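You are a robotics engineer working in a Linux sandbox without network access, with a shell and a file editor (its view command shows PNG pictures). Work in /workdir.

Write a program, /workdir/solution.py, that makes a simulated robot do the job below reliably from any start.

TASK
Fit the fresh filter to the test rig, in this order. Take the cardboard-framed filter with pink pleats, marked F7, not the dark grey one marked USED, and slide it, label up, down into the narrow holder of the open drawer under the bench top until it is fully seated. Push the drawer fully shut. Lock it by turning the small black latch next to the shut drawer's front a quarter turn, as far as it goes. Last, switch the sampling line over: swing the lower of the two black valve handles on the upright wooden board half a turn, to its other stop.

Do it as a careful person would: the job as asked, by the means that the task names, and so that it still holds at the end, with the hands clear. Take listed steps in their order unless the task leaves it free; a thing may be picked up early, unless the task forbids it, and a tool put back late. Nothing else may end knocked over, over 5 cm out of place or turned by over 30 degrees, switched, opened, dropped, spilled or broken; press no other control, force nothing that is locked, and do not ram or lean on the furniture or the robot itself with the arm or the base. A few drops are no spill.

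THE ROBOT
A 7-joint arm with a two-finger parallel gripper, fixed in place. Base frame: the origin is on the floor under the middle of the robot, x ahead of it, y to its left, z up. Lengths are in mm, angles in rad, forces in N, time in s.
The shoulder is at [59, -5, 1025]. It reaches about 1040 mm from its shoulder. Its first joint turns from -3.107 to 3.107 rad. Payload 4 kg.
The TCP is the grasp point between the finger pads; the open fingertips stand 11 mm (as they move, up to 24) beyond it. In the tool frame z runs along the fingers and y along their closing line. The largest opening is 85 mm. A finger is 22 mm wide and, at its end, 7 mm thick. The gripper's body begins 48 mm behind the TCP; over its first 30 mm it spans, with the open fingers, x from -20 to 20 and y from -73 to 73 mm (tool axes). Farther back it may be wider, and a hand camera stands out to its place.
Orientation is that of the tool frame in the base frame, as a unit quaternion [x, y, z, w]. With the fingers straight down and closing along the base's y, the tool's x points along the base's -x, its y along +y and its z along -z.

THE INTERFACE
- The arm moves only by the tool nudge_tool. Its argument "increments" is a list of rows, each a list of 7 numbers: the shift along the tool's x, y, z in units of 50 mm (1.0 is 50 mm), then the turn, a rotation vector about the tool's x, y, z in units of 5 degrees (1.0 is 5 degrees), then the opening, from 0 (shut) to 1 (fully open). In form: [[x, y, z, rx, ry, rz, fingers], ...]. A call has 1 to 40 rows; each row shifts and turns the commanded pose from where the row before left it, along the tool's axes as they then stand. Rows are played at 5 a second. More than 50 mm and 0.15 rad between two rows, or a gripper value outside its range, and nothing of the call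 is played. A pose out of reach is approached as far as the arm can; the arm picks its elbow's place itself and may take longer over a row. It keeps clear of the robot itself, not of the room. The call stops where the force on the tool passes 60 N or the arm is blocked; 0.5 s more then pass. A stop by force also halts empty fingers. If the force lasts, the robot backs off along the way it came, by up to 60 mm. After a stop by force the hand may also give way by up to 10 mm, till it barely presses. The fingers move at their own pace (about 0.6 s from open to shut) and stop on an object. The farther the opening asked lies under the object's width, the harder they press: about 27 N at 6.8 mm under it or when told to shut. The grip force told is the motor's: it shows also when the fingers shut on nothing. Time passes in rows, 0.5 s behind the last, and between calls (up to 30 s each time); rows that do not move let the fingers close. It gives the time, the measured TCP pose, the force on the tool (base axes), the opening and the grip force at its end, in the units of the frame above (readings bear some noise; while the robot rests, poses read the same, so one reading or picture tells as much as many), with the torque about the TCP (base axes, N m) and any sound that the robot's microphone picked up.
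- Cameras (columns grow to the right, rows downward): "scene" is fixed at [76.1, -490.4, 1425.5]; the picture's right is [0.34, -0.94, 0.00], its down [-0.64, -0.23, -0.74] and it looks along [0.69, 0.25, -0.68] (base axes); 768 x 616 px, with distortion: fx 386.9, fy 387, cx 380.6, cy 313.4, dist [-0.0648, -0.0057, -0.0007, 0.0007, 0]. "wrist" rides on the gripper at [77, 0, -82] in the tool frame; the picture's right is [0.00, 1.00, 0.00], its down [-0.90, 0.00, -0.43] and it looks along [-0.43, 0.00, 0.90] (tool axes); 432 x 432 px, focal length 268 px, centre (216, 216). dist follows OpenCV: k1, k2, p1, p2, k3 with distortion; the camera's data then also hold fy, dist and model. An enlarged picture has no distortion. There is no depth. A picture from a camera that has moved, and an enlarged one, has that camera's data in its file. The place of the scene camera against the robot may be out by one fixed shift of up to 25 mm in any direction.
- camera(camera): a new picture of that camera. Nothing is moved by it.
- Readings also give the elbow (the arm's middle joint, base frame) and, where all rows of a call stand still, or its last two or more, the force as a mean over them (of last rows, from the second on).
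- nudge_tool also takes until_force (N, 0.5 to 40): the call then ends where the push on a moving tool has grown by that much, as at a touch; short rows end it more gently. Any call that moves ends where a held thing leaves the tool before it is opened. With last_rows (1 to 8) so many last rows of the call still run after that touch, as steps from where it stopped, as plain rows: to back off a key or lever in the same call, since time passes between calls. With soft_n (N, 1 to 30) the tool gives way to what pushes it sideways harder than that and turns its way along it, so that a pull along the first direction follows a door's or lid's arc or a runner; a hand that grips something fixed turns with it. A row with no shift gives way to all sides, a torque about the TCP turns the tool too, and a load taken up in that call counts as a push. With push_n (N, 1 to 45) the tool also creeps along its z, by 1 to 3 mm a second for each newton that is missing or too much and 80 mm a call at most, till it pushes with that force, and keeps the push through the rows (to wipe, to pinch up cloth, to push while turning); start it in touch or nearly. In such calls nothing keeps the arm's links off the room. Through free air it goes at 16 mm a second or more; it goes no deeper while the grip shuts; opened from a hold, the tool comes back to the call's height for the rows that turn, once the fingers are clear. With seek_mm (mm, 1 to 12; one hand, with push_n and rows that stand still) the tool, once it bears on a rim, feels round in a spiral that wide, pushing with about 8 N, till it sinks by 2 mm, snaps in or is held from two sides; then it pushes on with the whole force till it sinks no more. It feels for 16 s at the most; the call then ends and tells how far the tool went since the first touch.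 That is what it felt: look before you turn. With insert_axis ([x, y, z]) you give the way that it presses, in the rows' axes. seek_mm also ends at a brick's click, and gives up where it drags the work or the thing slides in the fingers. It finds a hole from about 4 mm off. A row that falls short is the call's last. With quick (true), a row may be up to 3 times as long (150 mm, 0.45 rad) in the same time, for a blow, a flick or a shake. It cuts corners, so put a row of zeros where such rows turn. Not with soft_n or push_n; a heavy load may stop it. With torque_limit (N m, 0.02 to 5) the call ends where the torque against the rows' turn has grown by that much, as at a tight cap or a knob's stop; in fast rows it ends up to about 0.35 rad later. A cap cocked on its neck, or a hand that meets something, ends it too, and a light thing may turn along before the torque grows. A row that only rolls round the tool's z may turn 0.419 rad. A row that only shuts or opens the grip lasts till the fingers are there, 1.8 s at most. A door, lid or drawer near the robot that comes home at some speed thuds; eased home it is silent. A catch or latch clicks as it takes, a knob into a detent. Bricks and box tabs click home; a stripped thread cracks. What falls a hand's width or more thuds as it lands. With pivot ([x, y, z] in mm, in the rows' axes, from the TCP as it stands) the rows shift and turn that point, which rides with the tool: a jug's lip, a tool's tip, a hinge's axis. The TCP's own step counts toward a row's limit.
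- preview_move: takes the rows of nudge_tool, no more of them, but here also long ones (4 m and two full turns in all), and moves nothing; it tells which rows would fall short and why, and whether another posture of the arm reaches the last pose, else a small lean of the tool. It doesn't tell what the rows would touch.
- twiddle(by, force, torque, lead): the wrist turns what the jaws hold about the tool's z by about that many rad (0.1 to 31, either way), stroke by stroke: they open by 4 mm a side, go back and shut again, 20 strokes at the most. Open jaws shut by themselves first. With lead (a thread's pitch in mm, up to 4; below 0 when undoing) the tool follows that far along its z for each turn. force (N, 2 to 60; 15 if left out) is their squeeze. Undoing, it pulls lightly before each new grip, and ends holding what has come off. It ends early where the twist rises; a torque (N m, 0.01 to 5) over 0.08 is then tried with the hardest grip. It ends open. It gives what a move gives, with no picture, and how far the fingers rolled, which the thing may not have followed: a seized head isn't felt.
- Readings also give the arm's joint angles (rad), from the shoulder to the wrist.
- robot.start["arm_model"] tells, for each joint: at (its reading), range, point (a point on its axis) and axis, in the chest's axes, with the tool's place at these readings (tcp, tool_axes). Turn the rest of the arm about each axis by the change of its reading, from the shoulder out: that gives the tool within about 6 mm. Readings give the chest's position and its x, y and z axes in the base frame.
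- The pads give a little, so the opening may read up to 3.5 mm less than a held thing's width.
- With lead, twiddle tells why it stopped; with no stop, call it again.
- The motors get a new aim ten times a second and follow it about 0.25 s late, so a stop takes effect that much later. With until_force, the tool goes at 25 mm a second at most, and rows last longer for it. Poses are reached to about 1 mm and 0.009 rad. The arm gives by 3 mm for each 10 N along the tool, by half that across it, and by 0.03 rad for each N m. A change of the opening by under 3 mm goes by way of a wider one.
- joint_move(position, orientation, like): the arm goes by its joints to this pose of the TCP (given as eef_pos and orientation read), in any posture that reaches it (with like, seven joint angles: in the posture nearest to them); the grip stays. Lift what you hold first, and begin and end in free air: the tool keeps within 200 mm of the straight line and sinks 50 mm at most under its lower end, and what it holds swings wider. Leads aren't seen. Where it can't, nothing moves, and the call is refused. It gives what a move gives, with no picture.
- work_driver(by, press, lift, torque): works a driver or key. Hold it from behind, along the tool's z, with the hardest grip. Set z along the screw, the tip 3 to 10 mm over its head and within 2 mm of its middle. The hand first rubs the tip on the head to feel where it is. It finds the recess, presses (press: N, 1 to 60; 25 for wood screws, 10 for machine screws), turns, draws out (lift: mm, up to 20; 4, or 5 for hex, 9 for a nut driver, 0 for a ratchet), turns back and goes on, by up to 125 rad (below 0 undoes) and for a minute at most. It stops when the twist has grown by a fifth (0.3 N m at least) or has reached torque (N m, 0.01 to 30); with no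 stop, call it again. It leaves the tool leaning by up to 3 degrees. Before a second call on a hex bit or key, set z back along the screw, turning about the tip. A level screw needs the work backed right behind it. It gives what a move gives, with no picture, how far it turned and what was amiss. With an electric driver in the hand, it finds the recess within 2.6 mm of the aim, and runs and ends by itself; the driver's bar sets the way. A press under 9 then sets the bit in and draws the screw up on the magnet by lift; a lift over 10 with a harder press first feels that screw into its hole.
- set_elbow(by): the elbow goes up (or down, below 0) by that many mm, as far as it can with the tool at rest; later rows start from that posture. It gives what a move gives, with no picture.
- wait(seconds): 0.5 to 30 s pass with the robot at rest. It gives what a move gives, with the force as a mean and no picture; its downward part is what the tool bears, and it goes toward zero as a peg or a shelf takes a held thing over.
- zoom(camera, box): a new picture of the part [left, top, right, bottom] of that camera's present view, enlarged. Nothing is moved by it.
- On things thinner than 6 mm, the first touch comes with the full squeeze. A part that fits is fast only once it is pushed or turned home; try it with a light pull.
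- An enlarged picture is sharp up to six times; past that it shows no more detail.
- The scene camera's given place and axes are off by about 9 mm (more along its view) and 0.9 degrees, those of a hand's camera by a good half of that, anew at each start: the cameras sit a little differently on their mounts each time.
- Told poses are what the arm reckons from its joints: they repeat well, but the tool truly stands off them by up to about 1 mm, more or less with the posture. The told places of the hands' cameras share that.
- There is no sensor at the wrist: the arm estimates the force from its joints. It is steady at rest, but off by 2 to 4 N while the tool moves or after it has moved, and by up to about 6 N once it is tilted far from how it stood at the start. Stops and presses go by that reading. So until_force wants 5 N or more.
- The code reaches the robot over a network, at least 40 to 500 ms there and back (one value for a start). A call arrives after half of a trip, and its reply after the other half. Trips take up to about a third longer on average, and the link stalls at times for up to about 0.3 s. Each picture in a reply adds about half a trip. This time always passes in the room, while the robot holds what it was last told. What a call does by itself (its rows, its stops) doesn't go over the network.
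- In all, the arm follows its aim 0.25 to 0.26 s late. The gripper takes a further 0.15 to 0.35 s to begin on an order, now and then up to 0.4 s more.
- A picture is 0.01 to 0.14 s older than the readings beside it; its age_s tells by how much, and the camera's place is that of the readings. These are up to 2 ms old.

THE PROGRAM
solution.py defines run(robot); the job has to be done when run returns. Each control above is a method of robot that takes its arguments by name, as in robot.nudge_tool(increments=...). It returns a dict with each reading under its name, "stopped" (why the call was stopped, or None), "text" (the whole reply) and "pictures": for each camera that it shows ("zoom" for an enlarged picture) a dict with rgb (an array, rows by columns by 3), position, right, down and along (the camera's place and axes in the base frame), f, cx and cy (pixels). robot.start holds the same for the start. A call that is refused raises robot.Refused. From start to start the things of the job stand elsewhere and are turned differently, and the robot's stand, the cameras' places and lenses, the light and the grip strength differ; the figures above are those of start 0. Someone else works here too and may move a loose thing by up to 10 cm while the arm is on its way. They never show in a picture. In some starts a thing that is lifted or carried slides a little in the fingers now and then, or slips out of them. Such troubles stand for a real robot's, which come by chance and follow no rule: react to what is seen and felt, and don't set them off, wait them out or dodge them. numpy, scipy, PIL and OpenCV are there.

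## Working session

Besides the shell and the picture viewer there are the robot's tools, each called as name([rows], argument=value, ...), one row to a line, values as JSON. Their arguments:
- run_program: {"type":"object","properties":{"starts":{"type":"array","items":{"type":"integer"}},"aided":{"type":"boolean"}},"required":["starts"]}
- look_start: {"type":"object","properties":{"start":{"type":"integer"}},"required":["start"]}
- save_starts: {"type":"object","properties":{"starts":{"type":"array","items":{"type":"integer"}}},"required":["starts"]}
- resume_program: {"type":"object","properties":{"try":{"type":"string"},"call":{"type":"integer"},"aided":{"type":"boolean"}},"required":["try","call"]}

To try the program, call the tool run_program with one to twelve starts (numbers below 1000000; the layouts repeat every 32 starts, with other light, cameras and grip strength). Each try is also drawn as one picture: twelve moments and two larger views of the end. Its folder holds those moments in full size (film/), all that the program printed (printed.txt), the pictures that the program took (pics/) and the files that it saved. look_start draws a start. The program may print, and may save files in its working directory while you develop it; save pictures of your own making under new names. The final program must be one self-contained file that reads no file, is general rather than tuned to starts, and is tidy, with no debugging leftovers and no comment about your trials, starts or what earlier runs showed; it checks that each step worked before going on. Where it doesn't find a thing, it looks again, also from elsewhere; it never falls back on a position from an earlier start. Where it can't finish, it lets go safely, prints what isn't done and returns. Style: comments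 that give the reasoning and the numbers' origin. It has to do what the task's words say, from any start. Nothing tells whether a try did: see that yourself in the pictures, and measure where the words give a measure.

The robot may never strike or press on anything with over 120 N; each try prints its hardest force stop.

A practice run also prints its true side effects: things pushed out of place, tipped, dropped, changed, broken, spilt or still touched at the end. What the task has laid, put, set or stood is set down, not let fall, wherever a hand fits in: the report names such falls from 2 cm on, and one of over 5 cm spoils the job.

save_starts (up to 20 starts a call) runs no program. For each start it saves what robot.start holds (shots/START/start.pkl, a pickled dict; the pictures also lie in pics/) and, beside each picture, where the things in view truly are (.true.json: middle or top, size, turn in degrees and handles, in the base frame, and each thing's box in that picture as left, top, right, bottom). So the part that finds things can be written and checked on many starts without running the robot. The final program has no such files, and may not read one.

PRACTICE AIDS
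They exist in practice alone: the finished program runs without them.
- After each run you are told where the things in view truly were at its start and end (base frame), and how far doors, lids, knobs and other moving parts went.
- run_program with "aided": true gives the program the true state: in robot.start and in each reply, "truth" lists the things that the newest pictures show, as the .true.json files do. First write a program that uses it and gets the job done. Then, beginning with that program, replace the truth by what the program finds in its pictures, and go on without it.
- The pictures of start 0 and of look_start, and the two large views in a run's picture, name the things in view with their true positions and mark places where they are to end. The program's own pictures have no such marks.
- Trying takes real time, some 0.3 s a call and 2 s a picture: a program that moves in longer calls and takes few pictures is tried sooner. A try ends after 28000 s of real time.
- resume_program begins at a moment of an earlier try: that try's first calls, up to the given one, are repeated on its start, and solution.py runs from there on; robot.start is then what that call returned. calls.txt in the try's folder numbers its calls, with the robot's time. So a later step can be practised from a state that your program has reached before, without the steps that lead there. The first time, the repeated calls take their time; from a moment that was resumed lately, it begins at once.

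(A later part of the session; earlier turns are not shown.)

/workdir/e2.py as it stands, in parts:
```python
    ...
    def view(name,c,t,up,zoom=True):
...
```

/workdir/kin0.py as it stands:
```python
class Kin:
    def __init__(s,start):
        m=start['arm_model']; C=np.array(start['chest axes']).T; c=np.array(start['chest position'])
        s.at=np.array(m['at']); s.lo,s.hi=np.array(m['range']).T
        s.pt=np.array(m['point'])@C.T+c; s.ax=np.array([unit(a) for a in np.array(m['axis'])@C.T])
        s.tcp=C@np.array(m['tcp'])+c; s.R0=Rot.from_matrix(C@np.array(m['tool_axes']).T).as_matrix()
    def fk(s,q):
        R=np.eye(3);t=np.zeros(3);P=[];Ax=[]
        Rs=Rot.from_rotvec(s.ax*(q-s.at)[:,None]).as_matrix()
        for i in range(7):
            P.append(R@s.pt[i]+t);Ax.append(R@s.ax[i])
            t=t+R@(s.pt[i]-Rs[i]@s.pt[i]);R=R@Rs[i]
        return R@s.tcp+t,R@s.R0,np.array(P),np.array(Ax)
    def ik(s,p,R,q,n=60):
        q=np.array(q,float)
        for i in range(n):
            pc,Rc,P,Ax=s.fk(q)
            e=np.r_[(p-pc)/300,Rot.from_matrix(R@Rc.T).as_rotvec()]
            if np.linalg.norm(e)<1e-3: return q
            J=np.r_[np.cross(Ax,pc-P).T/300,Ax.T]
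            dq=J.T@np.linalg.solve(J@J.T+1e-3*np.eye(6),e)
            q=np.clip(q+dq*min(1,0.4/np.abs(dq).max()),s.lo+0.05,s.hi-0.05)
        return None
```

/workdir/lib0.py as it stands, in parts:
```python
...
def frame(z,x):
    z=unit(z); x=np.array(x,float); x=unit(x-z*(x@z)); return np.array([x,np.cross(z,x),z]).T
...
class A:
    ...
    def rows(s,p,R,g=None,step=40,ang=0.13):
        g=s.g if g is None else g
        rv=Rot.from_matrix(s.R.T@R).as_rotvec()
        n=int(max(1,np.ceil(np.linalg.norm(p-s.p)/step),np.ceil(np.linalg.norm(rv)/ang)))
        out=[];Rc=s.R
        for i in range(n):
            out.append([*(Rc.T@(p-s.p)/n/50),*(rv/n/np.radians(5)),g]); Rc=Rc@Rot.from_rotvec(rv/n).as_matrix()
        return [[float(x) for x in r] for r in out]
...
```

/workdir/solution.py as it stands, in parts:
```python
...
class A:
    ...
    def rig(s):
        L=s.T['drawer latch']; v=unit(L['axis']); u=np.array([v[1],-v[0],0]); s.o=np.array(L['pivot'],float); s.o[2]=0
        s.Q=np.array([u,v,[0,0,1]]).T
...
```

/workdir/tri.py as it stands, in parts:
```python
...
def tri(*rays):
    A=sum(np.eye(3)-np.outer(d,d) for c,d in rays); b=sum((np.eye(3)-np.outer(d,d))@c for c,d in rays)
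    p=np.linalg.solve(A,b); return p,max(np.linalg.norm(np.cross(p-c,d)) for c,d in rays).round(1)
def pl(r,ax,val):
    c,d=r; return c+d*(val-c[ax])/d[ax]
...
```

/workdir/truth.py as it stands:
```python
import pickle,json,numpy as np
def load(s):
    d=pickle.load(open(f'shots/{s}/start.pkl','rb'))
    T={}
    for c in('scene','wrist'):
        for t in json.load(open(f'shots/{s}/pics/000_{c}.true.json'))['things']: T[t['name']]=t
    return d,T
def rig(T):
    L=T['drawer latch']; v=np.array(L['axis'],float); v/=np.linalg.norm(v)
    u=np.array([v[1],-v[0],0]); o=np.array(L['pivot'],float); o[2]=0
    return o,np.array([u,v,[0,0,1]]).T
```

View /workdir/pics/m.png

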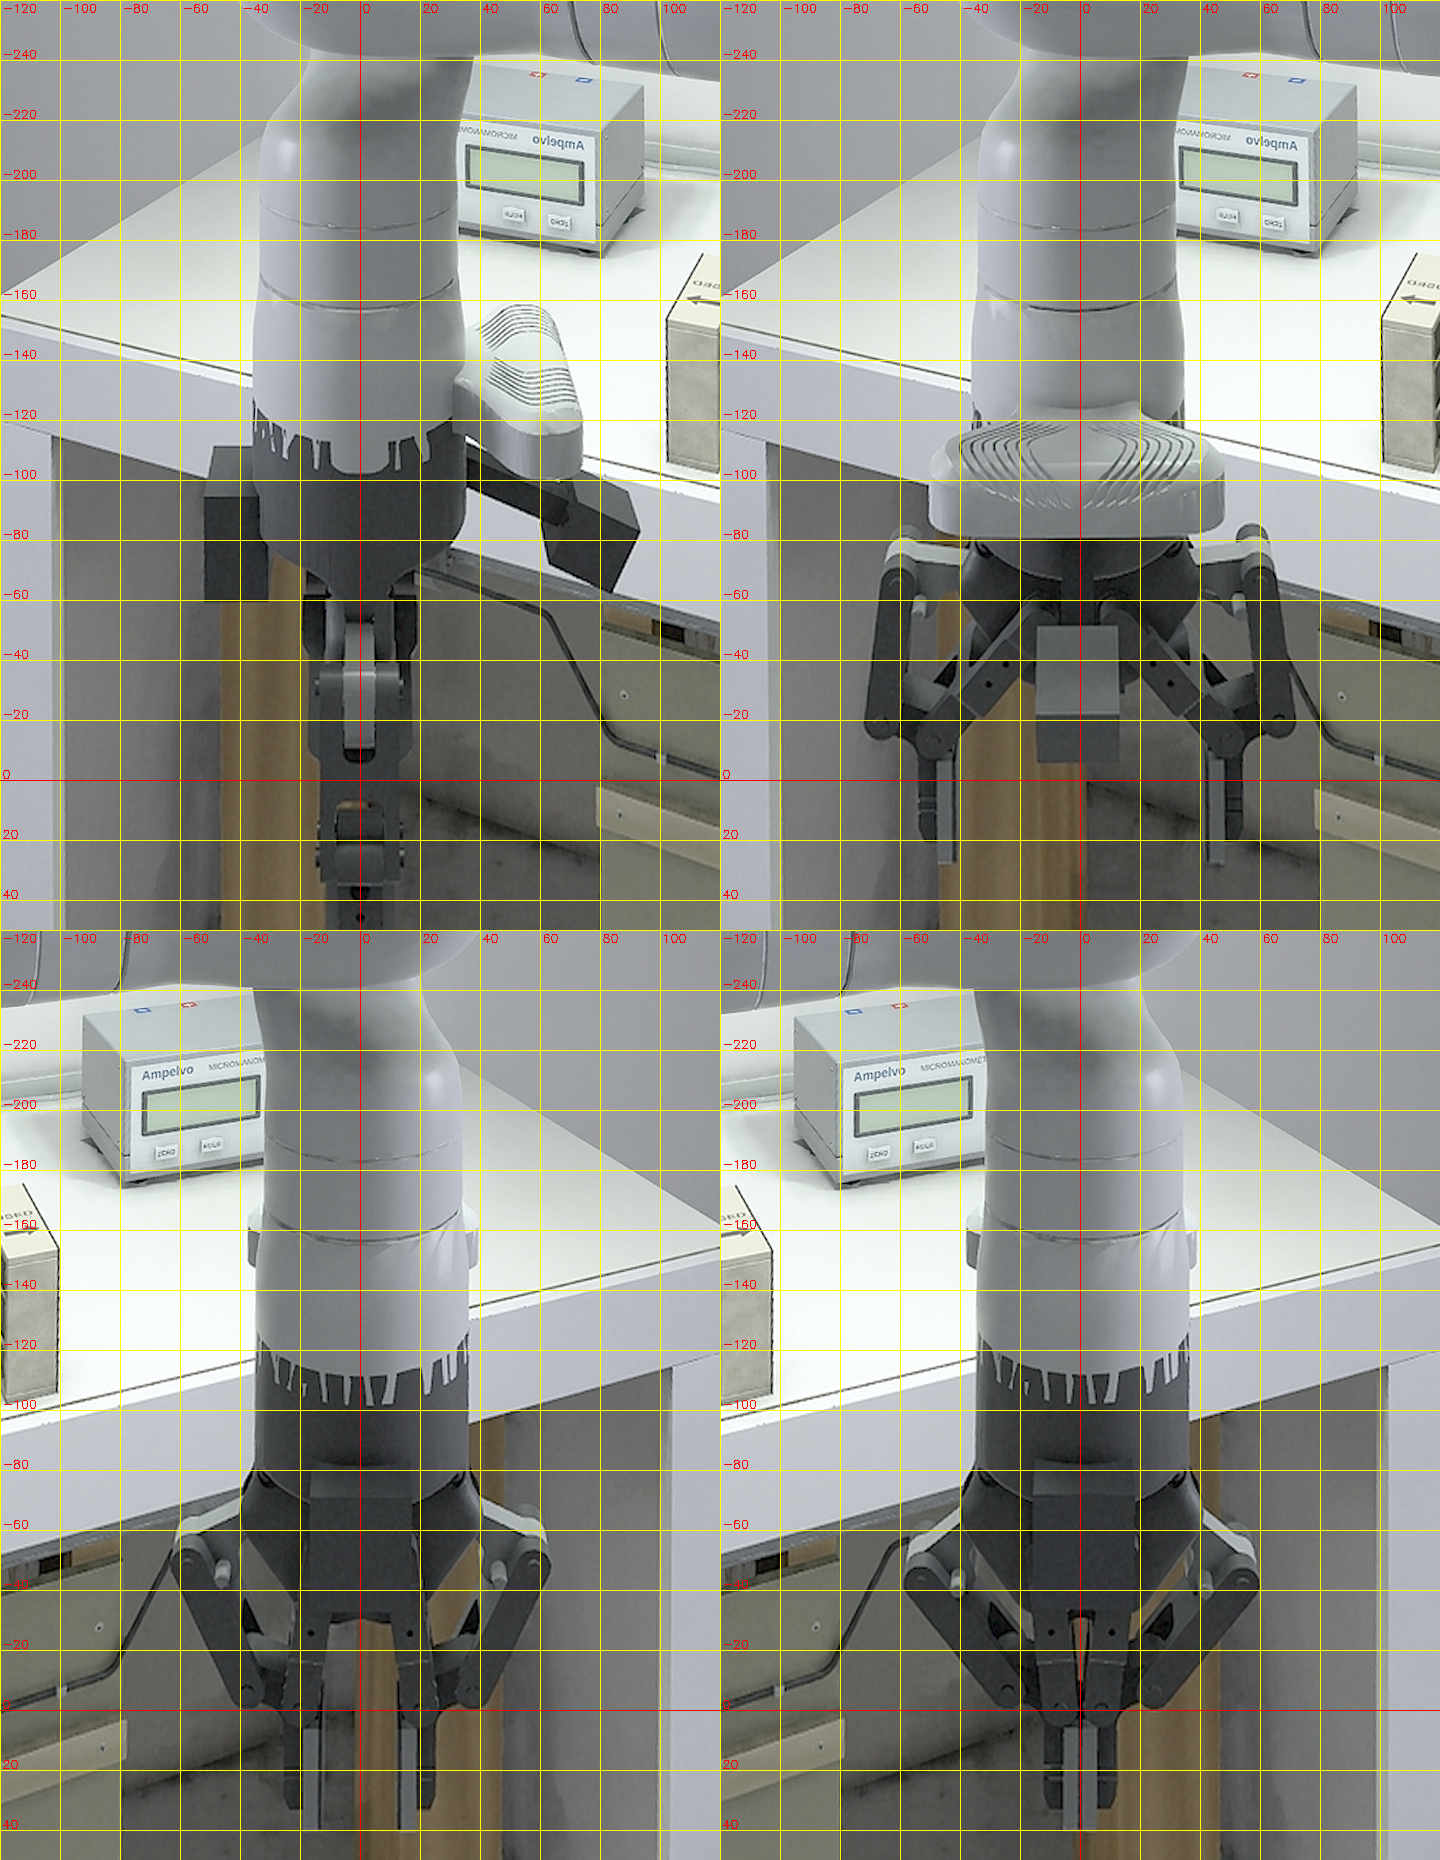

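```bash
cd /workdir; cat > k2.py <<'E'
exec(open('lib0.py').read()); exec(open('kin0.py').read())
from truth import *
d,T=load(0); K=Kin(d)
np.set_printoptions(precision=2)
Q=np.array([[-0.1, 0.25, 0.48, 1.37, -0.12, 1.54, -2.56],[0.28, 0.58, 0.24, 0.87, -0.04, 1.81, -2.44],[0.3, 0.66, 0.2, 1.32, -0.08, 1.22, -2.46],[0.21, 0.47, 0.3, 1.79, 0.09, 1.09, -2.33],[0.38, 0.89, 0.08, 0.31, -0.01, 2.05, -2.68],[0.56, 0.25, -0.02, 1.39, -0.13, 0.93, -2.9]])
for a,b in zip(Q,Q[1:]):
    p0,R0,*_=K.fk(a);p1,R1,*_=K.fk(b);rv=Rot.from_matrix(R0.T@R1).as_rotvec();q=a
    for t in np.linspace(0,1,30):
        r=K.ik(p0+t*(p1-p0),R0@Rot.from_rotvec(rv*t).as_matrix(),q); q=q if r is None else r
    print(q,b)
E
python3 k2.py; cat runs/005_start0/calls.txt | head -20; head -c 1500 runs/005_start0/printed.txt
```

```text
[ 0.27  0.58  0.23  0.87 -0.03  1.81 -2.44] [ 0.28  0.58  0.24  0.87 -0.04  1.81 -2.44]
[ 0.3   0.66  0.21  1.32 -0.08  1.22 -2.46] [ 0.3   0.66  0.2   1.32 -0.08  1.22 -2.46]
[ 0.2   0.47  0.29  1.79  0.09  1.09 -2.33] [ 0.21  0.47  0.3   1.79  0.09  1.09 -2.33]
[ 0.41  0.83  0.22  0.46 -0.11  1.97 -2.64] [ 0.38  0.89  0.08  0.31 -0.01  2.05 -2.68]
[ 0.55  0.25 -0.03  1.39 -0.13  0.93 -2.9 ] [ 0.56  0.25 -0.02  1.39 -0.13  0.93 -2.9 ]
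1 2.4 s joint_move
2 4.1 s nudge_tool
3 4.3 s zoom
4 19.0 s joint_move
5 20.7 s nudge_tool
6 20.9 s zoom
7 22.2 s joint_move
8 24.4 s nudge_tool
9 24.6 s zoom
10 30.0 s joint_move
11 31.7 s nudge_tool
12 31.9 s zoom
13 33.2 s joint_move
14 34.9 s nudge_tool
15 35.1 s zoom
16 36.8 s nudge_tool
17 47.4 s joint_move
18 47.6 s camera
19 48.0 s zoom
20 62.2 s joint_move
start t 0.0 at [  20.2 -454.  1112.5] err None None F [0. 0. 0.] M [0.0, 0.0, 0.0] op 85.0 0.1 q [-0.1, 0.25, 0.48, 1.37, -0.12, 1.54, -2.56] elb [-285.5 -525.9 1431.1] None []
jm t 2.4 at [ 185.5 -498.2 1049.8] err [ 0.3 -0.4 -0.2] 0.006 F [ 1.1  0.7 -2.4] M [0.04, 0.14, 0.11] op 85.0 0.1 q [-0.42, 0.66, 0.46, 0.94, -0.28, 1.6, -2.0] elb [-128.  -502.8 1355. ] None []
go t 4.1 at [ 185.3 -497.  1050.3] err [0.  0.8 0.3] 0.008 F [0.7 1.3 0.2] M [0.07, 0.04, 0.08] op 85.0 0.0 q [-0.41, 0.65, 0.46, 0.96, -0.27, 1.58, -2.0] elb [-130.1 -502.  1357. ] None []
jm t 19.0 at [ 185.2 -497.3 1050.2] err [-0.1  0.5  0.2] 0.005 F [-0.3 -0.6 -1.6] M [0.18, -0.13, 0.24] op 85.0 0.1 q [-0.51, 0.64, 0.26, 0.95, -0.16, 1.57, 2.64] elb [-128.7 -526.1 1360.9] None []
go t 20.7 at [ 185.4 -498.4 1049.6] err [ 0.1 -0.6 -0.4] 0.006 F [ 1.4  0.  -1.5] M [0.06, 0.15, 0.29] op 85.0 0.1 q [-0.5, 0.65, 0.26, 0.94, -0.15, 1.57, 2.63] elb [-127.3 -524.7 1359.9] None []
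jm t 22.2 at [ 185.8 -497.6 1050.5] err [0.5 0.2 0.5] 0.003 F [ 1.5 -0.5 -1.3] M [0.21, 0.1, 0.23] op 85.0 0.1 q [-0.51, 0.64, 0.26, 0.94, -0.16, 1.57, 2.64] elb [-127.9 -525.5 1361. ] None []
go t 24.4 at [ 184.8 -497.9 1049.7] err [-0.4 -0.1 -0.3] 0.007 F [ 0.9  0.1 -2.1] M [0.08, 0.01, 0.17] op 25.7 0.1 q [-0.5, 0.65, 0.26, 0.94, -0.15, 1.57, 2.63] elb [-127.3 -524.5 1359.9] None []
jm t 30.0 at [ 185.1 -497.8 1049.6] err [-0.1  0.  -0.4] 0.006 F [1.3 0.8 0. ] M [0.0, 0.13, 0.21] op 25.7 0.0 q [-0.38, 0.67, 0.55, 0.94, -0.33, 1.61, 1.1
```

```bash
mkdir -p /workdir/src; cd /workdir; cat > src/a_geom.py <<'E'
import itertools
from collections import namedtuple

import cv2
import numpy as np
from scipy.ndimage import map_coordinates, maximum_filter
from scipy.spatial.transform import Rotation

X, Y, Z = np.eye(3)


class Trouble(Exception):
    """A step can't be done, or didn't work."""


# ---------------------------------------------------------------- geometry
# Poses are 4x4 matrices, lengths mm.

def unit(v):
    return np.asarray(v, float) / np.linalg.norm(v)


def pose(p=(0, 0, 0), turn=(0, 0, 0)):
    """A place, and a turn given as a rotation vector or matrix."""
    T = np.eye(4)
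    turn = np.asarray(turn, float)
    T[:3, :3] = turn if turn.ndim == 2 else Rotation.from_rotvec(turn).as_matrix()
    T[:3, 3] = p
    return T


def aim(p, z, x):
    """The pose at p with its z along z and its x as near as may be to x."""
    z = unit(z)
    x = unit(x - z * np.dot(x, z))
    return pose(p, np.column_stack([x, np.cross(z, x), z]))


def inv(T):
    return np.linalg.inv(T)


def apply(T, points):
    return np.asarray(points, float) @ T[:3, :3].T + T[:3, 3]


def rotvec(T):
    return Rotation.from_matrix(T[..., :3, :3]).as_rotvec()


def shifted(T, by):
    return pose(by) @ T


def turned(T, about, turn):
    return pose(about, turn) @ pose(-np.asarray(about, float)) @ T


def between(A, B, step, angle):
    """Evenly spaced poses on the straight way from A (left out) to B."""
    shift, turn = B[:3, 3] - A[:3, 3], rotvec(inv(A) @ B)
    n = int(np.ceil(max(np.linalg.norm(shift) / step, np.linalg.norm(turn) / angle, 1e-6)))
    return [shifted(A @ pose(turn=turn * k / n), shift * k / n) for k in range(1, n + 1)]


Box = namedtuple("Box", "pose half")


def box(x0, x1, y0, y1, z0, z1):
    low, high = np.array([x0, y0, z0], float), np.array([x1, y1, z1], float)
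    return Box(pose((low + high) / 2), (high - low) / 2)


def moved(T, boxes):
    return [Box(T @ b.pose, b.half) for b in boxes]


def distance_to(boxes, points):
    """Signed distance from each point to the nearest box."""
    best = np.full(points.shape[:-1], np.inf)
    for b in boxes:
        d = np.abs(apply(inv(b.pose), points)) - b.half
        best = np.minimum(best, np.linalg.norm(np.maximum(d, 0), axis=-1) + np.minimum(d.max(-1), 0))
    return best


def beads(a, b, radius, spacing=None):
    """Spheres (x, y, z, radius) strung from a to b."""
    n = int(np.ceil(np.linalg.norm(np.subtract(b, a)) / (spacing or radius))) + 1
    return [(*p, radius) for p in np.linspace(a, b, n)]


def hand_spheres(opening):
    """The hand in the tool frame, as measured in enlarged pictures of it."""
    out = beads((0, 0, -100), (0, 0, -250), 39, 25)          # body and wrist
    out += beads((0, -25, -85), (0, 25, -85), 20, 50)        # palm
    out += [(78, 0, -92, 20), (50, 0, -103, 11)]             # camera and its bracket
    out += beads((57, -30, -143), (57, 30, -143), 20)        # housing behind the camera
    for y in (-5, 5):
        out += beads((-39, y, -102), (-39, y, -84), 15, 18)  # box on the far side
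    # Each finger is a four-bar linkage whose 57 mm inner link swings as it shuts.
    swing = np.arcsin((opening / 2 - 6.7) / 57.1)
    drive = 0.678 - swing
    joint = np.array([opening / 2 + 6.5, -81 + 57.1 * np.cos(swing)])
    heel = joint + (19, -7)
    knuckle = np.array([30.6, -87]) + 31.7 * np.array([np.cos(drive - 0.12), np.sin(drive - 0.12)])
    links = [(joint, joint + (0, 41), 5), ((13.2, -81), joint, 13), (joint, heel, 7),
             (heel, knuckle, 7), ((45, -85), knuckle, 3)]
    for (a, b, x), sx, sy in itertools.product(links, (-1, 1), (-1, 1)):
        out += beads((sx * x, sy * a[0], a[1]), (sx * x, sy * b[0], b[1]), 7, 11)
    return np.array(out)


def fingertip(opening):
    """How far the fingertips stand beyond the TCP: 11 mm open, 23 to 24 shut."""
    return np.sqrt(57.1 ** 2 - (opening / 2 - 6.7) ** 2) - 33.5

E
cat > src/c_kin.py <<'E'

# ---------------------------------------------------------------- the arm's model

class Model:
    """The arm's kinematics in the base frame, for many postures (rows of q) at once."""

    def __init__(self, start):
        m = start["arm_model"]
        chest = pose(start["chest position"], np.array(start["chest axes"]).T)
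        self.zero = np.array(m["at"])
        self.low, self.high = np.array(m["range"]).T
        self.points = apply(chest, m["point"])
        self.axes = np.array([unit(chest[:3, :3] @ a) for a in m["axis"]])
        self.tool = chest @ pose(m["tcp"], Rotation.from_matrix(np.array(m["tool_axes"]).T).as_matrix())

    def forward(self, q):
        """The tool's poses, and a point and the axis of each joint."""
        T = np.tile(np.eye(4), (len(q), 1, 1))
        points, axes = [], []
        for i, (p, a) in enumerate(zip(self.points, self.axes)):
            points.append(T[:, :3, :3] @ p + T[:, :3, 3])
            axes.append(T[:, :3, :3] @ a)
            K = np.cross(np.eye(3), a)
            by = (q[:, i] - self.zero[i])[:, None, None]
            step = np.tile(np.eye(4), (len(q), 1, 1))
            step[:, :3, :3] += np.sin(by) * K + (1 - np.cos(by)) * (K @ K)
            step[:, :3, 3] = p - step[:, :3, :3] @ p
            T = T @ step
        return T @ self.tool, np.stack(points, 1), np.stack(axes, 1)

    def solve(self, goal, q, rounds):
        """Least-motion steps towards the goal, which is also how the robot plays rows.
        Gives the postures and which of them got there."""
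        for k in range(rounds + 1):
            T, points, axes = self.forward(q)
            # 300 mm weigh as much as a radian: about the lever from the wrist to the TCP.
            miss = np.hstack([(goal[:3, 3] - T[:, :3, 3]) / 300, rotvec(goal @ inv(T))])
            there = np.linalg.norm(miss, axis=1) < 2e-3
            if there.all() or k == rounds:
                return q, there
            Jt = np.concatenate([np.cross(axes, T[:, None, :3, 3] - points) / 300, axes], 2)
            dq = (Jt @ np.linalg.solve(Jt.transpose(0, 2, 1) @ Jt + 1e-3 * np.eye(6), miss[..., None]))[..., 0]
            q = np.clip(q + dq / np.maximum(1, np.abs(dq).max(1, keepdims=True) / 0.5), self.low, self.high)

    def links(self, q):
        """Centres of spheres (radius LINK) along the upper arm, forearm and wrist."""
        T, points, _ = self.forward(q)
        ends = [points[:, 1], points[:, 3], points[:, 5], (T @ [0, 0, -260, 1])[:, :3]]
        runs = [np.linspace(a, b, n, axis=1)[:, 1:] for a, b, n in zip(ends, ends[1:], (10, 8, 2))]
        return T, np.concatenate(runs, 1)


LINK = 52

E
cat > src/d_vis.py <<'E'

# ---------------------------------------------------------------- pictures

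class View:
    """A picture without distortion, and its camera's told pose in the base frame."""

    def __init__(self, picture, on_hand, blockers):
        self.K = np.array([[picture["f"], 0, picture["cx"]],
                           [0, picture.get("fy", picture["f"]), picture["cy"]], [0, 0, 1]])
        rgb = np.ascontiguousarray(picture["rgb"], np.uint8)
        usable = np.full(rgb.shape[:2], 255, np.uint8)
        if picture.get("dist") is not None:
            rgb, usable = (cv2.undistort(a, self.K, np.array(picture["dist"], float)) for a in (rgb, usable))
        axes = np.column_stack([picture["right"], picture["down"], picture["along"]])
        self.told = pose(picture["position"], Rotation.from_matrix(axes).as_matrix())
        self.on_hand = on_hand
        self.rgb = rgb.astype(np.float32)
        # Blank out the robot's own parts (spheres), so that their outlines match nothing.
        centres = apply(inv(self.told), blockers[:, :3])
        for c, radius in zip(centres, blockers[:, 3]):
            if c[2] > radius + 5:
                ring = c + radius * BALL
                cv2.fillConvexPoly(usable, cv2.convexHull(self.pixels(ring).astype(np.int32)), 0)
        self.usable = cv2.erode(usable, np.ones((5, 5), np.uint8), borderValue=0) == 255
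        # The root evens out contrast between the lit bench top and the shade under it.
        smooth = cv2.GaussianBlur(16 * np.sqrt(self.rgb), (0, 0), 0.8)
        self.gx, self.gy = (cv2.Sobel(smooth, cv2.CV_32F, *d, scale=1 / 8) for d in ((1, 0), (0, 1)))

    def pixels(self, points):
        """Pixels of points given in the camera's frame (pixel centres at whole numbers)."""
        return (points @ self.K.T)[..., :2] / np.maximum(points[..., 2:], 1e-3) - 0.5

    def sees(self, px):
        h, w = self.usable.shape
        col, row = np.rint(np.clip(px, -1, 9999)).astype(int).T
        return (self.usable[row.clip(0, h - 1), col.clip(0, w - 1)] & (col >= 0) & (col < w) & (row >= 0) & (row < h)).T


BALL = np.array([unit(d) for d in itertools.product((-1, 0, 1), repeat=3) if any(d)])


def sample(image, px):
    flat = px.reshape(-1, 2)
    out = np.stack([map_coordinates(image[..., c], flat.T[::-1], order=1, mode="nearest") for c in range(3)], -1)
    return out.reshape(*px.shape[:-1], 3)


def box_edges(boxes, spacing):
    """Points along all edges of the boxes, and the edge's direction at each."""
    points, directions = [], []
    for b, k, s, t in itertools.product(boxes, range(3), (-1, 1), (-1, 1)):
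        n = max(1, int(round(2 * b.half[k] / spacing)))
        local = np.zeros((n, 3))
        local[:, k], local[:, k - 1], local[:, k - 2] = (2 * np.arange(n) + 1) / n - 1, s, t
        points.append(apply(b.pose, local * b.half))
        directions.append(np.tile(b.pose[:3, k], (n, 1)))
    return np.vstack(points), np.vstack(directions)


def unhidden(points, eye, boxes):
    """Which points can be seen from the eye. The boxes are shrunk so as not to hide their own near edges."""
    free = np.ones(len(points), bool)
    for b in boxes:
        to_box = inv(b.pose)
        start = apply(to_box, eye)
        ray = apply(to_box, points) - start + 1e-9
        t0, t1 = (0.4 - b.half - start) / ray, (b.half - 0.4 - start) / ray
        enter, leave = np.minimum(t0, t1).max(1), np.maximum(t0, t1).min(1)
        free &= (enter > leave) | (enter > 1) | (leave < 0)
    return free


def project_edges(view, camera, points, directions):
    """Pixels and unit normals in the picture of edge points, and which lie in it."""
    local = apply(inv(camera), points)
    px = view.pixels(local)
    along = view.pixels(local + directions @ camera[:3, :3]) - px
    normal = along[..., ::-1] * (-1, 1) / (np.linalg.norm(along, axis=-1, keepdims=True) + 1e-9)
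    return px, normal, (local[..., 2] > 30) & view.sees(px)


def find_edges(view, px, normal, reach):
    """How far along its normal the picture's edge lies from each pixel, and whether there is one."""
    offsets = np.arange(-reach - 1, reach + 1.1, 0.5)
    tangent = normal[:, ::-1] * (1, -1)
    grid = (px[:, None, None] + offsets[:, None, None] * normal[:, None, None]
            + np.array([-1.5, 0, 1.5])[:, None] * tangent[:, None, None])
    gx, gy = sample(view.gx, grid).mean(2), sample(view.gy, grid).mean(2)
    across, along = (np.sqrt(((gx * d[:, None, :1] + gy * d[:, None, 1:]) ** 2).mean(2)) for d in (normal, tangent))
    before, at, after = across[:, :-2], across[:, 1:-1], across[:, 2:]
    # An edge: a peak of the slope, above the grain, that runs within 27 degrees of the model's.
    peak = (at >= before) & (at > after) & (at > 1.5) & (at > 2 * along[:, 1:-1])
    merit = peak * np.sqrt(at) * np.exp(-(offsets[1:-1] / reach) ** 2)
    pick = np.arange(len(px)), merit.argmax(1)
    fine = 0.25 * (before[pick] - after[pick]) / np.minimum(before[pick] - 2 * at[pick] + after[pick], -1e-6)
    return offsets[1:-1][pick[1]] + fine, peak[pick]

E
cat > dev.py <<'E'
import pickle,glob,sys,time
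for f in sorted(glob.glob('/workdir/src/[a-e]_*.py')): exec(compile(open(f).read(),f,'exec'))
from truth import load,rig as _rig
np.set_printoptions(precision=2,suppress=True,linewidth=200)
def true_rig(T):
    o,R=_rig(T); return pose(o,R)
def draw(view,camera,boxes,occl=None,scale=2,col=(0,255,0),im=None,spacing=2):
    if im is None: im=cv2.resize((255*(view.rgb/255)**0.7).astype('u1'),None,fx=scale,fy=scale,interpolation=cv2.INTER_CUBIC)
    P,D=box_edges(boxes,spacing); px,n,ok=project_edges(view,camera,P,D)
    ok&=unhidden(P,camera[:3,3],boxes if occl is None else occl)
    p=((px[ok]+.5)*scale).astype(int); im[p[:,1].clip(0,im.shape[0]-1),p[:,0].clip(0,im.shape[1]-1)]=col
    return im
def save(ims,cols,name='pics/m.png'):
    h=max(i.shape[0] for i in ims);w=max(i.shape[1] for i in ims)
    M=np.zeros((h*((len(ims)+cols-1)//cols),w*cols,3),'u1')
    for k,i in enumerate(ims): M[(k//cols)*h:(k//cols)*h+i.shape[0],(k%cols)*w:(k%cols)*w+i.shape[1]]=i
    cv2.imwrite('/workdir/'+name,M[...,::-1])
E
cat > t1.py <<'E'
exec(open('dev.py').read())
B=[box(-310,700,-3,600,820,900),box(-310,-225,-3,20,0,820),box(-400,-310,-3,20,0,820),box(-900,-310,-3,600,820,900),box(620,700,-3,600,0,820),box(-225,620,-3,20,0,80),box(-382,-202,186,194,900,1136),box(-120,-20,-389,-380,685,815),box(-99,-33,-380,40,689,695),box(-1500,-900,-150,600,0,900)]
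S=[box(-200,150,-120,120,700,740),box(-170,-130,-20,20,740,1650)]
ims=[]
for s in(8,31,11,2):
    d,T=load(s); v=View(d['pictures']['scene'],False,np.zeros((0,4))); W=true_rig(T)
    im=draw(v,inv(W)@v.told,B,scale=1.3); ims.append(draw(v,v.told,S,im=im,scale=1.3,col=(255,0,0)))
save(ims,2)
E
python3 t1.py
```

```text
(no output)
```

View /workdir/pics/m.png

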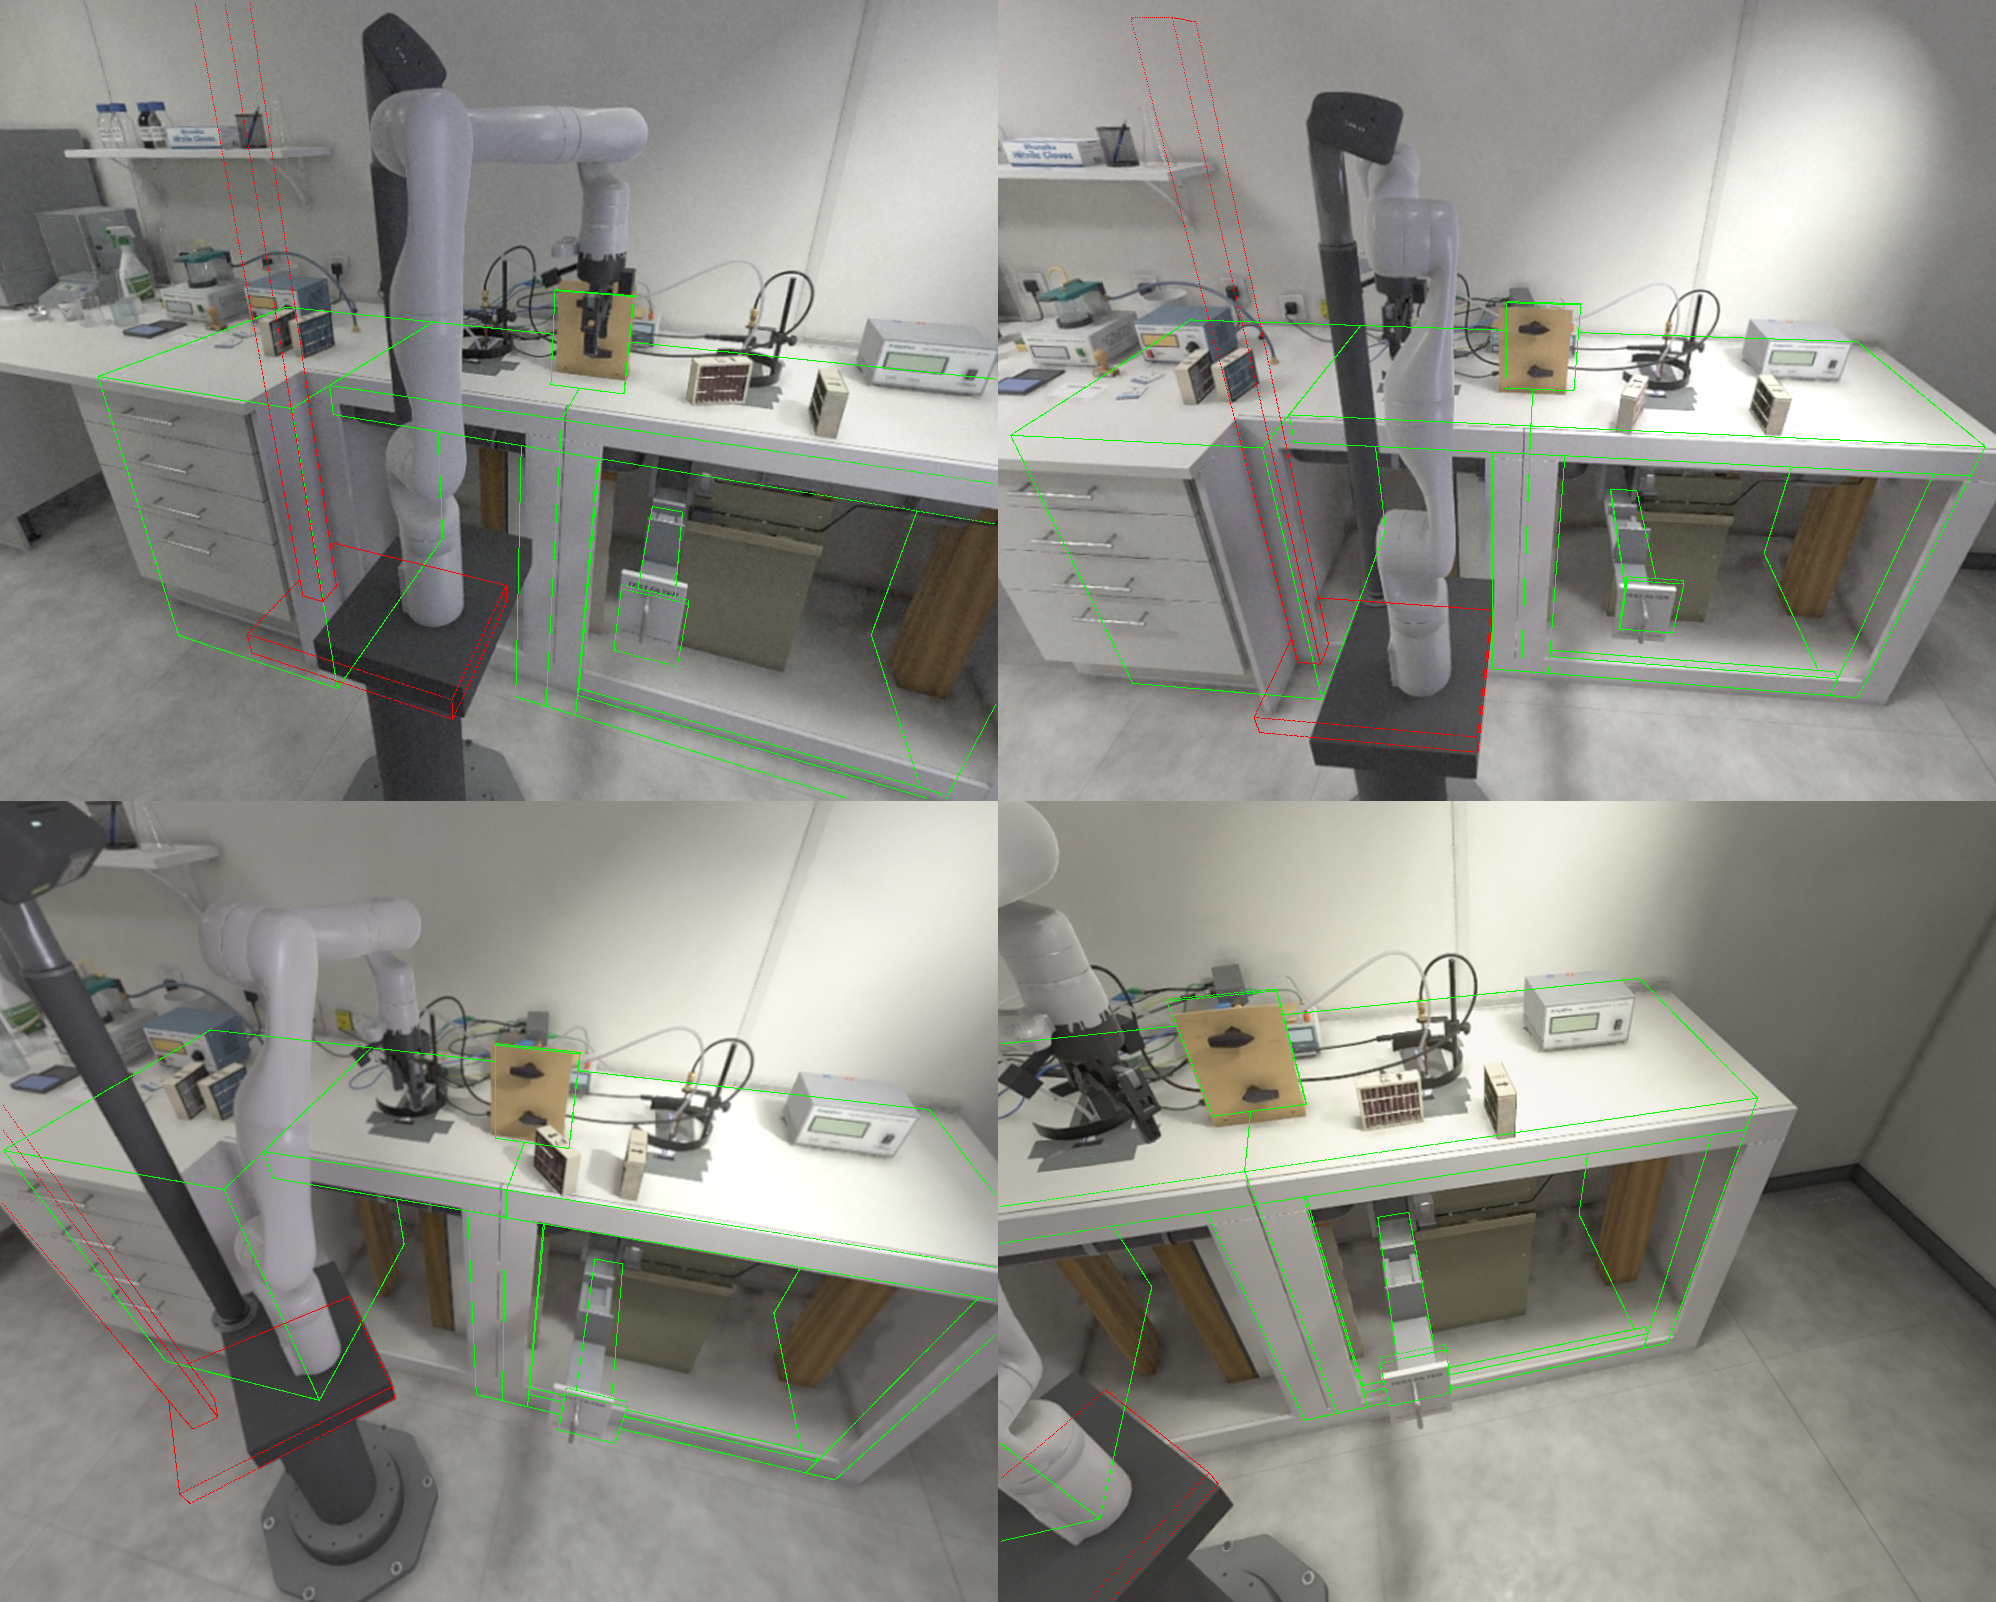

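```bash
cd /workdir; cat > t2.py <<'E'
exec(open('dev.py').read())
from tri import tri,pl
V=[]
for s in(8,31,11,2):
    d,T=load(s); V.append((View(d['pictures']['scene'],False,np.zeros((0,4))),true_rig(T)))
def r(Xp,Yp,rig=False):
    k=int(Yp//801)*2+int(Xp//998); v,W=V[k]; C=inv(W)@v.told if rig else v.told
    d=C[:3,:3]@np.linalg.solve(v.K,[(Xp%998)/1.3,(Yp%801)/1.3,1]); return C[:3,3],unit(d)
print('pole foot',tri(r(237,1318),r(1370,598)))
print('pole joint',tri(r(45,975),r(1338,245)))
print('head',tri(r(405,52),r(1355,125),r(50,845)))
print('plate',[pl(r(*p),2,740) for p in((1311,740),(1477,750),(1492,580),(317,640),(437,688),(532,541),(251,1452),(394,1382),(335,1265),(222,1325))])
R=lambda *p:r(*p,True)
print('corner',[pl(R(*p),2,900) for p in((1797,1107),(1198,465),(252,400),(1225,418),(1675,990),(1900,352))])
print('leg',[pl(R(*p),1,-3) for p in((1750,1142),(1312,1207),(1213,1222),(1958,478),(1561,458),(1490,456),(1838,676),(1547,655),(1668,1325),(1697,1345),(1370,1400))])
print('instr',[pl(R(*p),2,905) for p in((1543,1049),(1630,1041),(1766,376),(1842,378),(800,1142),(900,1157))])
print('instr top',tri(R(1541,999),R(1768,340),R(806,1100),R(872,340)),tri(R(1636,992),R(1849,342),R(916,1114)),tri(R(1524,977),R(1746,320),R(795,1072),R(865,319)))
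E
python3 t2.py
```

```text
pole foot (array([-30.6,  -7.7, 918.4]), np.float64(15.6))
pole joint (array([ -58.7,  133.3, 1411.4]), np.float64(1.4))
head (array([  -1.5,  123. , 1543. ]), np.float64(17.6))
plate [array([ -99. , -146.3,  740. ]), array([ 151.4, -139. ,  740. ]), array([143.8, 194.7, 740. ]), array([-89.8, -93.1, 740. ]), array([ 122.7, -109.8,  740. ]), array([158.2, 254.2, 740. ]), array([ -92.8, -110.1,  740. ]), array([ 156.4, -113.1,  740. ]), array([152.7, 224. , 740. ]), array([-92.5, 181.1, 740. ])]
corner [array([759.8, -49.9, 900. ]), array([-1007.1,  -224.7,   900. ]), array([-1019.2,  -140.4,   900. ]), array([-1048.3,   -31.1,   900. ]), array([762.2, 508.6, 900. ]), array([790.7, 527.7, 900. ])]
leg [array([722. ,  -3. , 782.7]), array([-215.8,   -3. ,  791.9]), array([-396.9,   -3. ,  792.9]), array([676. ,  -3. , 812.4]), array([-234.1,   -3. ,  813.1]), array([-407.2,   -3. ,  808.6]), array([617.3,  -3. ,  91.9]), array([-233.9,   -3. ,   86.3]), array([678.7,  -3. , 104. ]), array([813.7,  -3. , -51.2]), array([-213.6,   -3. ,   35. ])]
instr [array([325.9, 280.8, 905. ]), array([533.1, 269.9, 905. ]), array([327.4, 311.3, 905. ]), array([530.3, 316.8, 905. ]), array([334.1, 342.1, 905. ]), array([546.3, 331.6, 905. ])]
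instr top (array([ 279.1,  224.9, 1060.8]), np.float64(17.2)) (array([608.2, 463. , 944.1]), np.float64(19.4)) (array([ 269.4,  326.3, 1073.2]), np.float64(27.6))
```

```bash
cd /workdir; cat > src/b_rig.py <<'E'

# ---------------------------------------------------------------- what things look like
FILTER = box(-60, 60, -18, 18, -50, 50)
ROOM = [box(-1100, 775, -5, 600, 0, 900), box(-2500, -985, -235, 600, 0, 1100),
        box(-2500, 775, 205, 600, 900, 1210), box(-2500, 2500, 550, 700, 0, 2500),
        box(-383, -201, 185, 250, 900, 1137), box(-340, -255, 153, 186, 1075, 1103), box(-312, -240, 153, 186, 959, 985),
        box(-20, 20, -24, 0, 742, 795)]
DRAWER_HULL = [box(-121, -19, -435, -378, 680, 816), box(-100, -32, -380, 0, 685, 740), box(-100, -32, -204, -179, 685, 797)]
# The robot's own stand and mast, in the base frame.
STAND = [box(-100, 160, -140, 230, 0, 745), box(-95, -10, 100, 205, 740, 1450), box(-95, 80, 40, 210, 1440, 1640)]
E
cat > src/e_arm.py <<'E'

# ---------------------------------------------------------------- moving

class Arm:
    """Plans and makes moves. Poses are given in the rig's frame, `self.rig` in the base frame."""

    def __init__(self, robot):
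        self.robot = robot
        self.model = Model(robot.start)
        self.rig = np.eye(4)
        self.random = np.random.default_rng(0)
        self.grip = 85.0  # the opening last asked for
        self.note(robot.start)

    def note(self, reply):
        self.reply = reply
        self.q = np.array(reply["joint angles"])
        self.in_base = pose(reply["eef_pos"], Rotation.from_quat(reply["orientation"]).as_matrix())
        self.opening = reply["opening"]
        return reply

    @property
    def tool(self):
        return inv(self.rig) @ self.in_base

    @property
    def force(self):
        return self.rig[:3, :3].T @ self.reply["contact_force"]

    def clearance(self, q, boxes, hand=None):
        """The least gap of each posture's links (and hand) to the boxes and to the robot itself."""
        T, links = self.model.links(q)
        boxes = moved(self.rig, boxes) + STAND
        gap = distance_to(boxes, links).min(1) - LINK
        # The hand as two balls against the upper arm and the column under the shoulder.
        balls = (T @ np.array([[0, 0, -10, 1], [15, 0, -110, 1]]).T)[:, :3].transpose(0, 2, 1)
        column = np.broadcast_to(self.model.points[0] + np.outer([-100, 0, 100], Z), (len(q), 3, 3))
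        own = np.concatenate([links[:, :7], column], 1)
        gap = np.minimum(gap, np.linalg.norm(balls[:, :, None] - own[:, None], axis=-1).min((1, 2)) - LINK - 85)
        return gap if hand is None else np.minimum(gap, hand_gap(T, hand, boxes))

    def postures(self, course, boxes, seeds=None):
        """Postures from which the tool can follow the course of poses, best first, with their costs."""
        model = self.model
        if seeds is None:
            # Around the present posture and anywhere, but with the upper arm leaning forward.
            low = np.where(np.arange(7) == 1, -0.3, model.low)
            seeds = np.vstack([self.q, self.q + self.random.normal(0, 0.5, (23, 7)),
                               self.random.uniform(low, model.high, (120, 7))])
        q, there = model.solve(self.rig @ course[0], seeds, 40)
        q = first = q[there]
        cost = np.abs(q - self.q).max(1) + 0.3 * np.abs(q - self.q).sum(1)
        worst = np.zeros(len(q))
        for T in [course[0]] + [T for A, B in zip(course, course[1:]) for T in between(A, B, 40, 0.2)]:
            if not len(q):
                break
            before = q
            q, there = model.solve(self.rig @ T, q, 6)
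            slack = np.minimum(q - model.low, model.high - q).min(1)
            gap = self.clearance(q, boxes)
            # Shun joint stops, a stretched elbow or straight wrist (joints race there), and near things.
            worst = np.maximum(worst, 25 * np.maximum(0.3 - slack, 0) + 10 * np.maximum(0.5 - q[:, 3], 0)
                               + 10 * np.maximum(0.3 - np.abs(q[:, 5]), 0) + 0.1 * np.maximum(60 - gap, 0))
            keep = there & (slack > 0.06) & (gap > 15) & (np.abs(q - before).max(1) < 0.6)
            q, first, cost, worst = q[keep], first[keep], cost[keep], worst[keep]
        order = np.argsort(cost + worst)
        return (cost + worst)[order], first[order]

    def route(self, goal, boxes):
        """Postures on a free way to the goal: straight if possible, else by two random trees."""
        hand = hand_spheres(self.opening)
        need = min(30, self.clearance(np.array([self.q, goal]), boxes, hand).min() - 3)

        def free(a, b):
            steps = np.linspace(a, b, int(np.abs(b - a).sum() / 0.06) + 2)
            return self.clearance(steps, boxes, hand).min() > need

        trees = [[[self.q]], [[goal]]]  # each node is the chain of postures from its root
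        way = [self.q, goal] if free(self.q, goal) else None
        for k in range(3000):
            if way:
                break
            grow, other = trees[k % 2], trees[1 - k % 2]
            target = self.q + (goal - self.q) * self.random.uniform(size=7) + self.random.normal(0, 0.3 + k / 600, 7)
            target = np.clip(target, self.model.low + 0.15, self.model.high - 0.15)
            chain = min(grow, key=lambda c: np.linalg.norm(c[-1] - target))
            new = chain[-1] + (target - chain[-1]) * min(1, 0.7 / np.linalg.norm(target - chain[-1]))
            if free(chain[-1], new):
                grow.append(chain + [new])
                meet = min(other, key=lambda c: np.linalg.norm(c[-1] - new))
                if free(new, meet[-1]):
                    way = (chain + [new] + meet[::-1])[::-1 if k % 2 else 1]
        if not way:
            return None
        short, at = [way[0]], 0
        while at < len(way) - 1:
            at = next(k for k in range(len(way) - 1, at, -1) if k == at + 1 or free(way[at], way[k]))
            short.append(way[at])
        return short

    def hops(self, a, b):
        """Split a joint move until the tool's way is nearly straight: then the robot takes it as it is."""
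        p = self.model.forward(np.linspace(a, b, 9))[0][:, :3, 3]
        bulge = np.linalg.norm(p - np.linspace(p[0], p[-1], 9), axis=1).max()
        if bulge < 50 and p[:, 2].min() > p[[0, -1], 2].min() - 25:
            return [b]
        return self.hops(a, (a + b) / 2) + self.hops((a + b) / 2, b)

    def travel(self, course, boxes, postures=None):
        """Go by the joints to the course's first pose, in a posture that suits the whole course."""
        if postures is None:
            postures = self.postures(course, boxes)[1]
        way = next(filter(None, (self.route(q, boxes) for q in postures[:3])), None)
        if way is None:
            raise Trouble("there is no free way for the arm")
        stops = [q for a, b in zip(way, way[1:]) for q in self.hops(a, b)]
        for q in stops:
            T = self.rig @ course[0] if q is stops[-1] else self.model.forward(q[None])[0][0]
            self.note(self.robot.joint_move(position=T[:3, 3].tolist(), like=q.tolist(),
                                            orientation=Rotation.from_matrix(T[:3, :3]).as_quat().tolist()))
            if self.reply["stopped"]:
                raise Trouble("the arm was stopped on its way: " + self.reply["stopped"])

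    def move(self, *course, step=30.0, angle=0.12, rest=0, **options):
        """Straight moves through the poses, `step` mm a row at most. Tells why it was stopped, if it was."""
        rows, at = [], self.tool
        for goal in course:
            for T in between(at, goal, step, angle):
                by = inv(at) @ T
                rows.append([*(by[:3, 3] / 50), *(rotvec(by) / np.radians(5)), self.grip / 85])
                at = T
        rows += [[0] * 6 + [self.grip / 85]] * rest
        for k in range(0, len(rows), 40):
            self.note(self.robot.nudge_tool(increments=np.array(rows[k:k + 40], float).tolist(), **options))
            if self.reply["stopped"]:
                return self.reply["stopped"]
        return None

    def fingers(self, opening):
        self.grip = float(opening)
        self.move(rest=2)

    def look(self, camera="wrist", zoom=None, reply=None):
        if reply is None:
            reply = self.robot.zoom(camera=camera, box=zoom) if zoom else self.robot.camera(camera=camera)
        hand = hand_spheres(self.opening)
        parts = np.column_stack([apply(self.in_base, hand[:, :3]), hand[:, 3]])
        if camera == "wrist":
            parts = parts[hand[:, 0] < 30]
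        else:
            links = self.model.links(self.q[None])[1][0]
            parts = np.vstack([parts, np.column_stack([links, np.full(len(links), LINK)])])
        return View(reply["pictures"]["zoom" if zoom else camera], camera == "wrist", parts)


def hand_gap(poses, spheres, boxes):
    """The least gap to the boxes of the spheres, carried by the tool, at each of its poses."""
    poses = np.asarray(poses)
    centres = spheres[:, :3] @ poses[:, :3, :3].transpose(0, 2, 1) + poses[:, None, :3, 3]
    return (distance_to(boxes, centres) - spheres[:, 3]).min(1)


EYE = pose((77, 0, -82), np.array([[0, 1, 0], [-0.9029, 0, -0.4299], [-0.4299, 0, 0.9029]]).T)


def looking(eye, target, up):
    """The tool's pose that puts the wrist camera at the eye, aimed at the target."""
    along = np.subtract(target, eye)
    return aim(eye, along, np.cross(along, up)) @ inv(EYE)

E
cat > devlib.py <<'E'
import pickle
from PIL import Image
np.set_printoptions(precision=1,suppress=True,linewidth=200)
def things(d):
    return {t['name']:t for t in d['truth']}
def truth_rig(d):
    L=things(d)['drawer latch']; v=unit(L['axis']); return aim([*L['pivot'][:2],0],Z,np.cross(v,Z))
def show(a,w=''):
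    d=a.reply; print(w,'t',d['time_s'],'at',a.tool[:3,3],'F',a.force,'M',np.round(a.rig[:3,:3].T@d['moment'],2).tolist(),'op',d['opening'],d['gripper_force'],'q',np.round(a.q,2).tolist(),d['stopped'],[(k,v) for k,v in d.items() if 'sound' in k or 'heard' in k])
def keep(a,name,cam='wrist',zoom=None):
    d=a.robot.zoom(camera=cam,box=zoom) if zoom else a.robot.camera(camera=cam)
    p=d['pictures']['zoom' if zoom else cam]
    pickle.dump(dict(pic=p,o=a.rig[:3,3],Q=a.rig[:3,:3],p=a.in_base[:3,3],R=a.in_base[:3,:3],opening=a.opening,cam=cam,truth=d.get('truth')),open(f'x_{name}.pkl','wb'))
    Image.fromarray(p['rgb']).save(f'x_{name}.png'); return d
E
cat > e3.py <<'E'
def run(robot):
    a=Arm(robot); a.rig=truth_rig(robot.start); show(a)
    B=ROOM+DRAWER_HULL+[box(-480,400,-5,200,900,1000)]
    V=dict(a=((-66,-330,1100),(-66,-200,720),-Y),b=((-66,-200,1020),(-66,-117,720),-Y),c=((-66,-150,1150),(-66,-117,720),X),c2=((-66,-200,1100),(-66,-117,720),-X),
      d=((-200,-260,1000),(-66,-117,720),Z),e=((-66,-300,1050),(-66,-100,750),Z),f=((-230,-380,1000),(-66,-400,750),Z),g=((-40,-230,930),(-20,-10,760),Z),
      h=((30,-200,850),(0,-10,750),Z),i=((-288,-200,1200),(-200,100,950),Z),j=((-288,-40,1130),(-288,170,990),Z),k=((-450,0,1130),(-288,170,990),Z),l=((-150,0,1150),(-288,170,990),Z),
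      m=((-288,60,1230),(-288,170,990),-Y),n=((-150,-20,1300),(-150,100,950),-Y))
    for n,(c,t,up) in V.items():
        T=looking(c,t,up)
        g=hand_gap([T],hand_spheres(85),B)[0]
        if g<12: print(n,'hand gap',g); continue
        try: a.travel([T],B)
        except (Trouble,robot.Refused) as e: print(n,e); continue
        show(a,n); keep(a,n); keep(a,n+'_z',zoom=[116,116,316,316])
E
cat src/[a-e]_*.py devlib.py e3.py > solution.py
```

```text
(no output)
```

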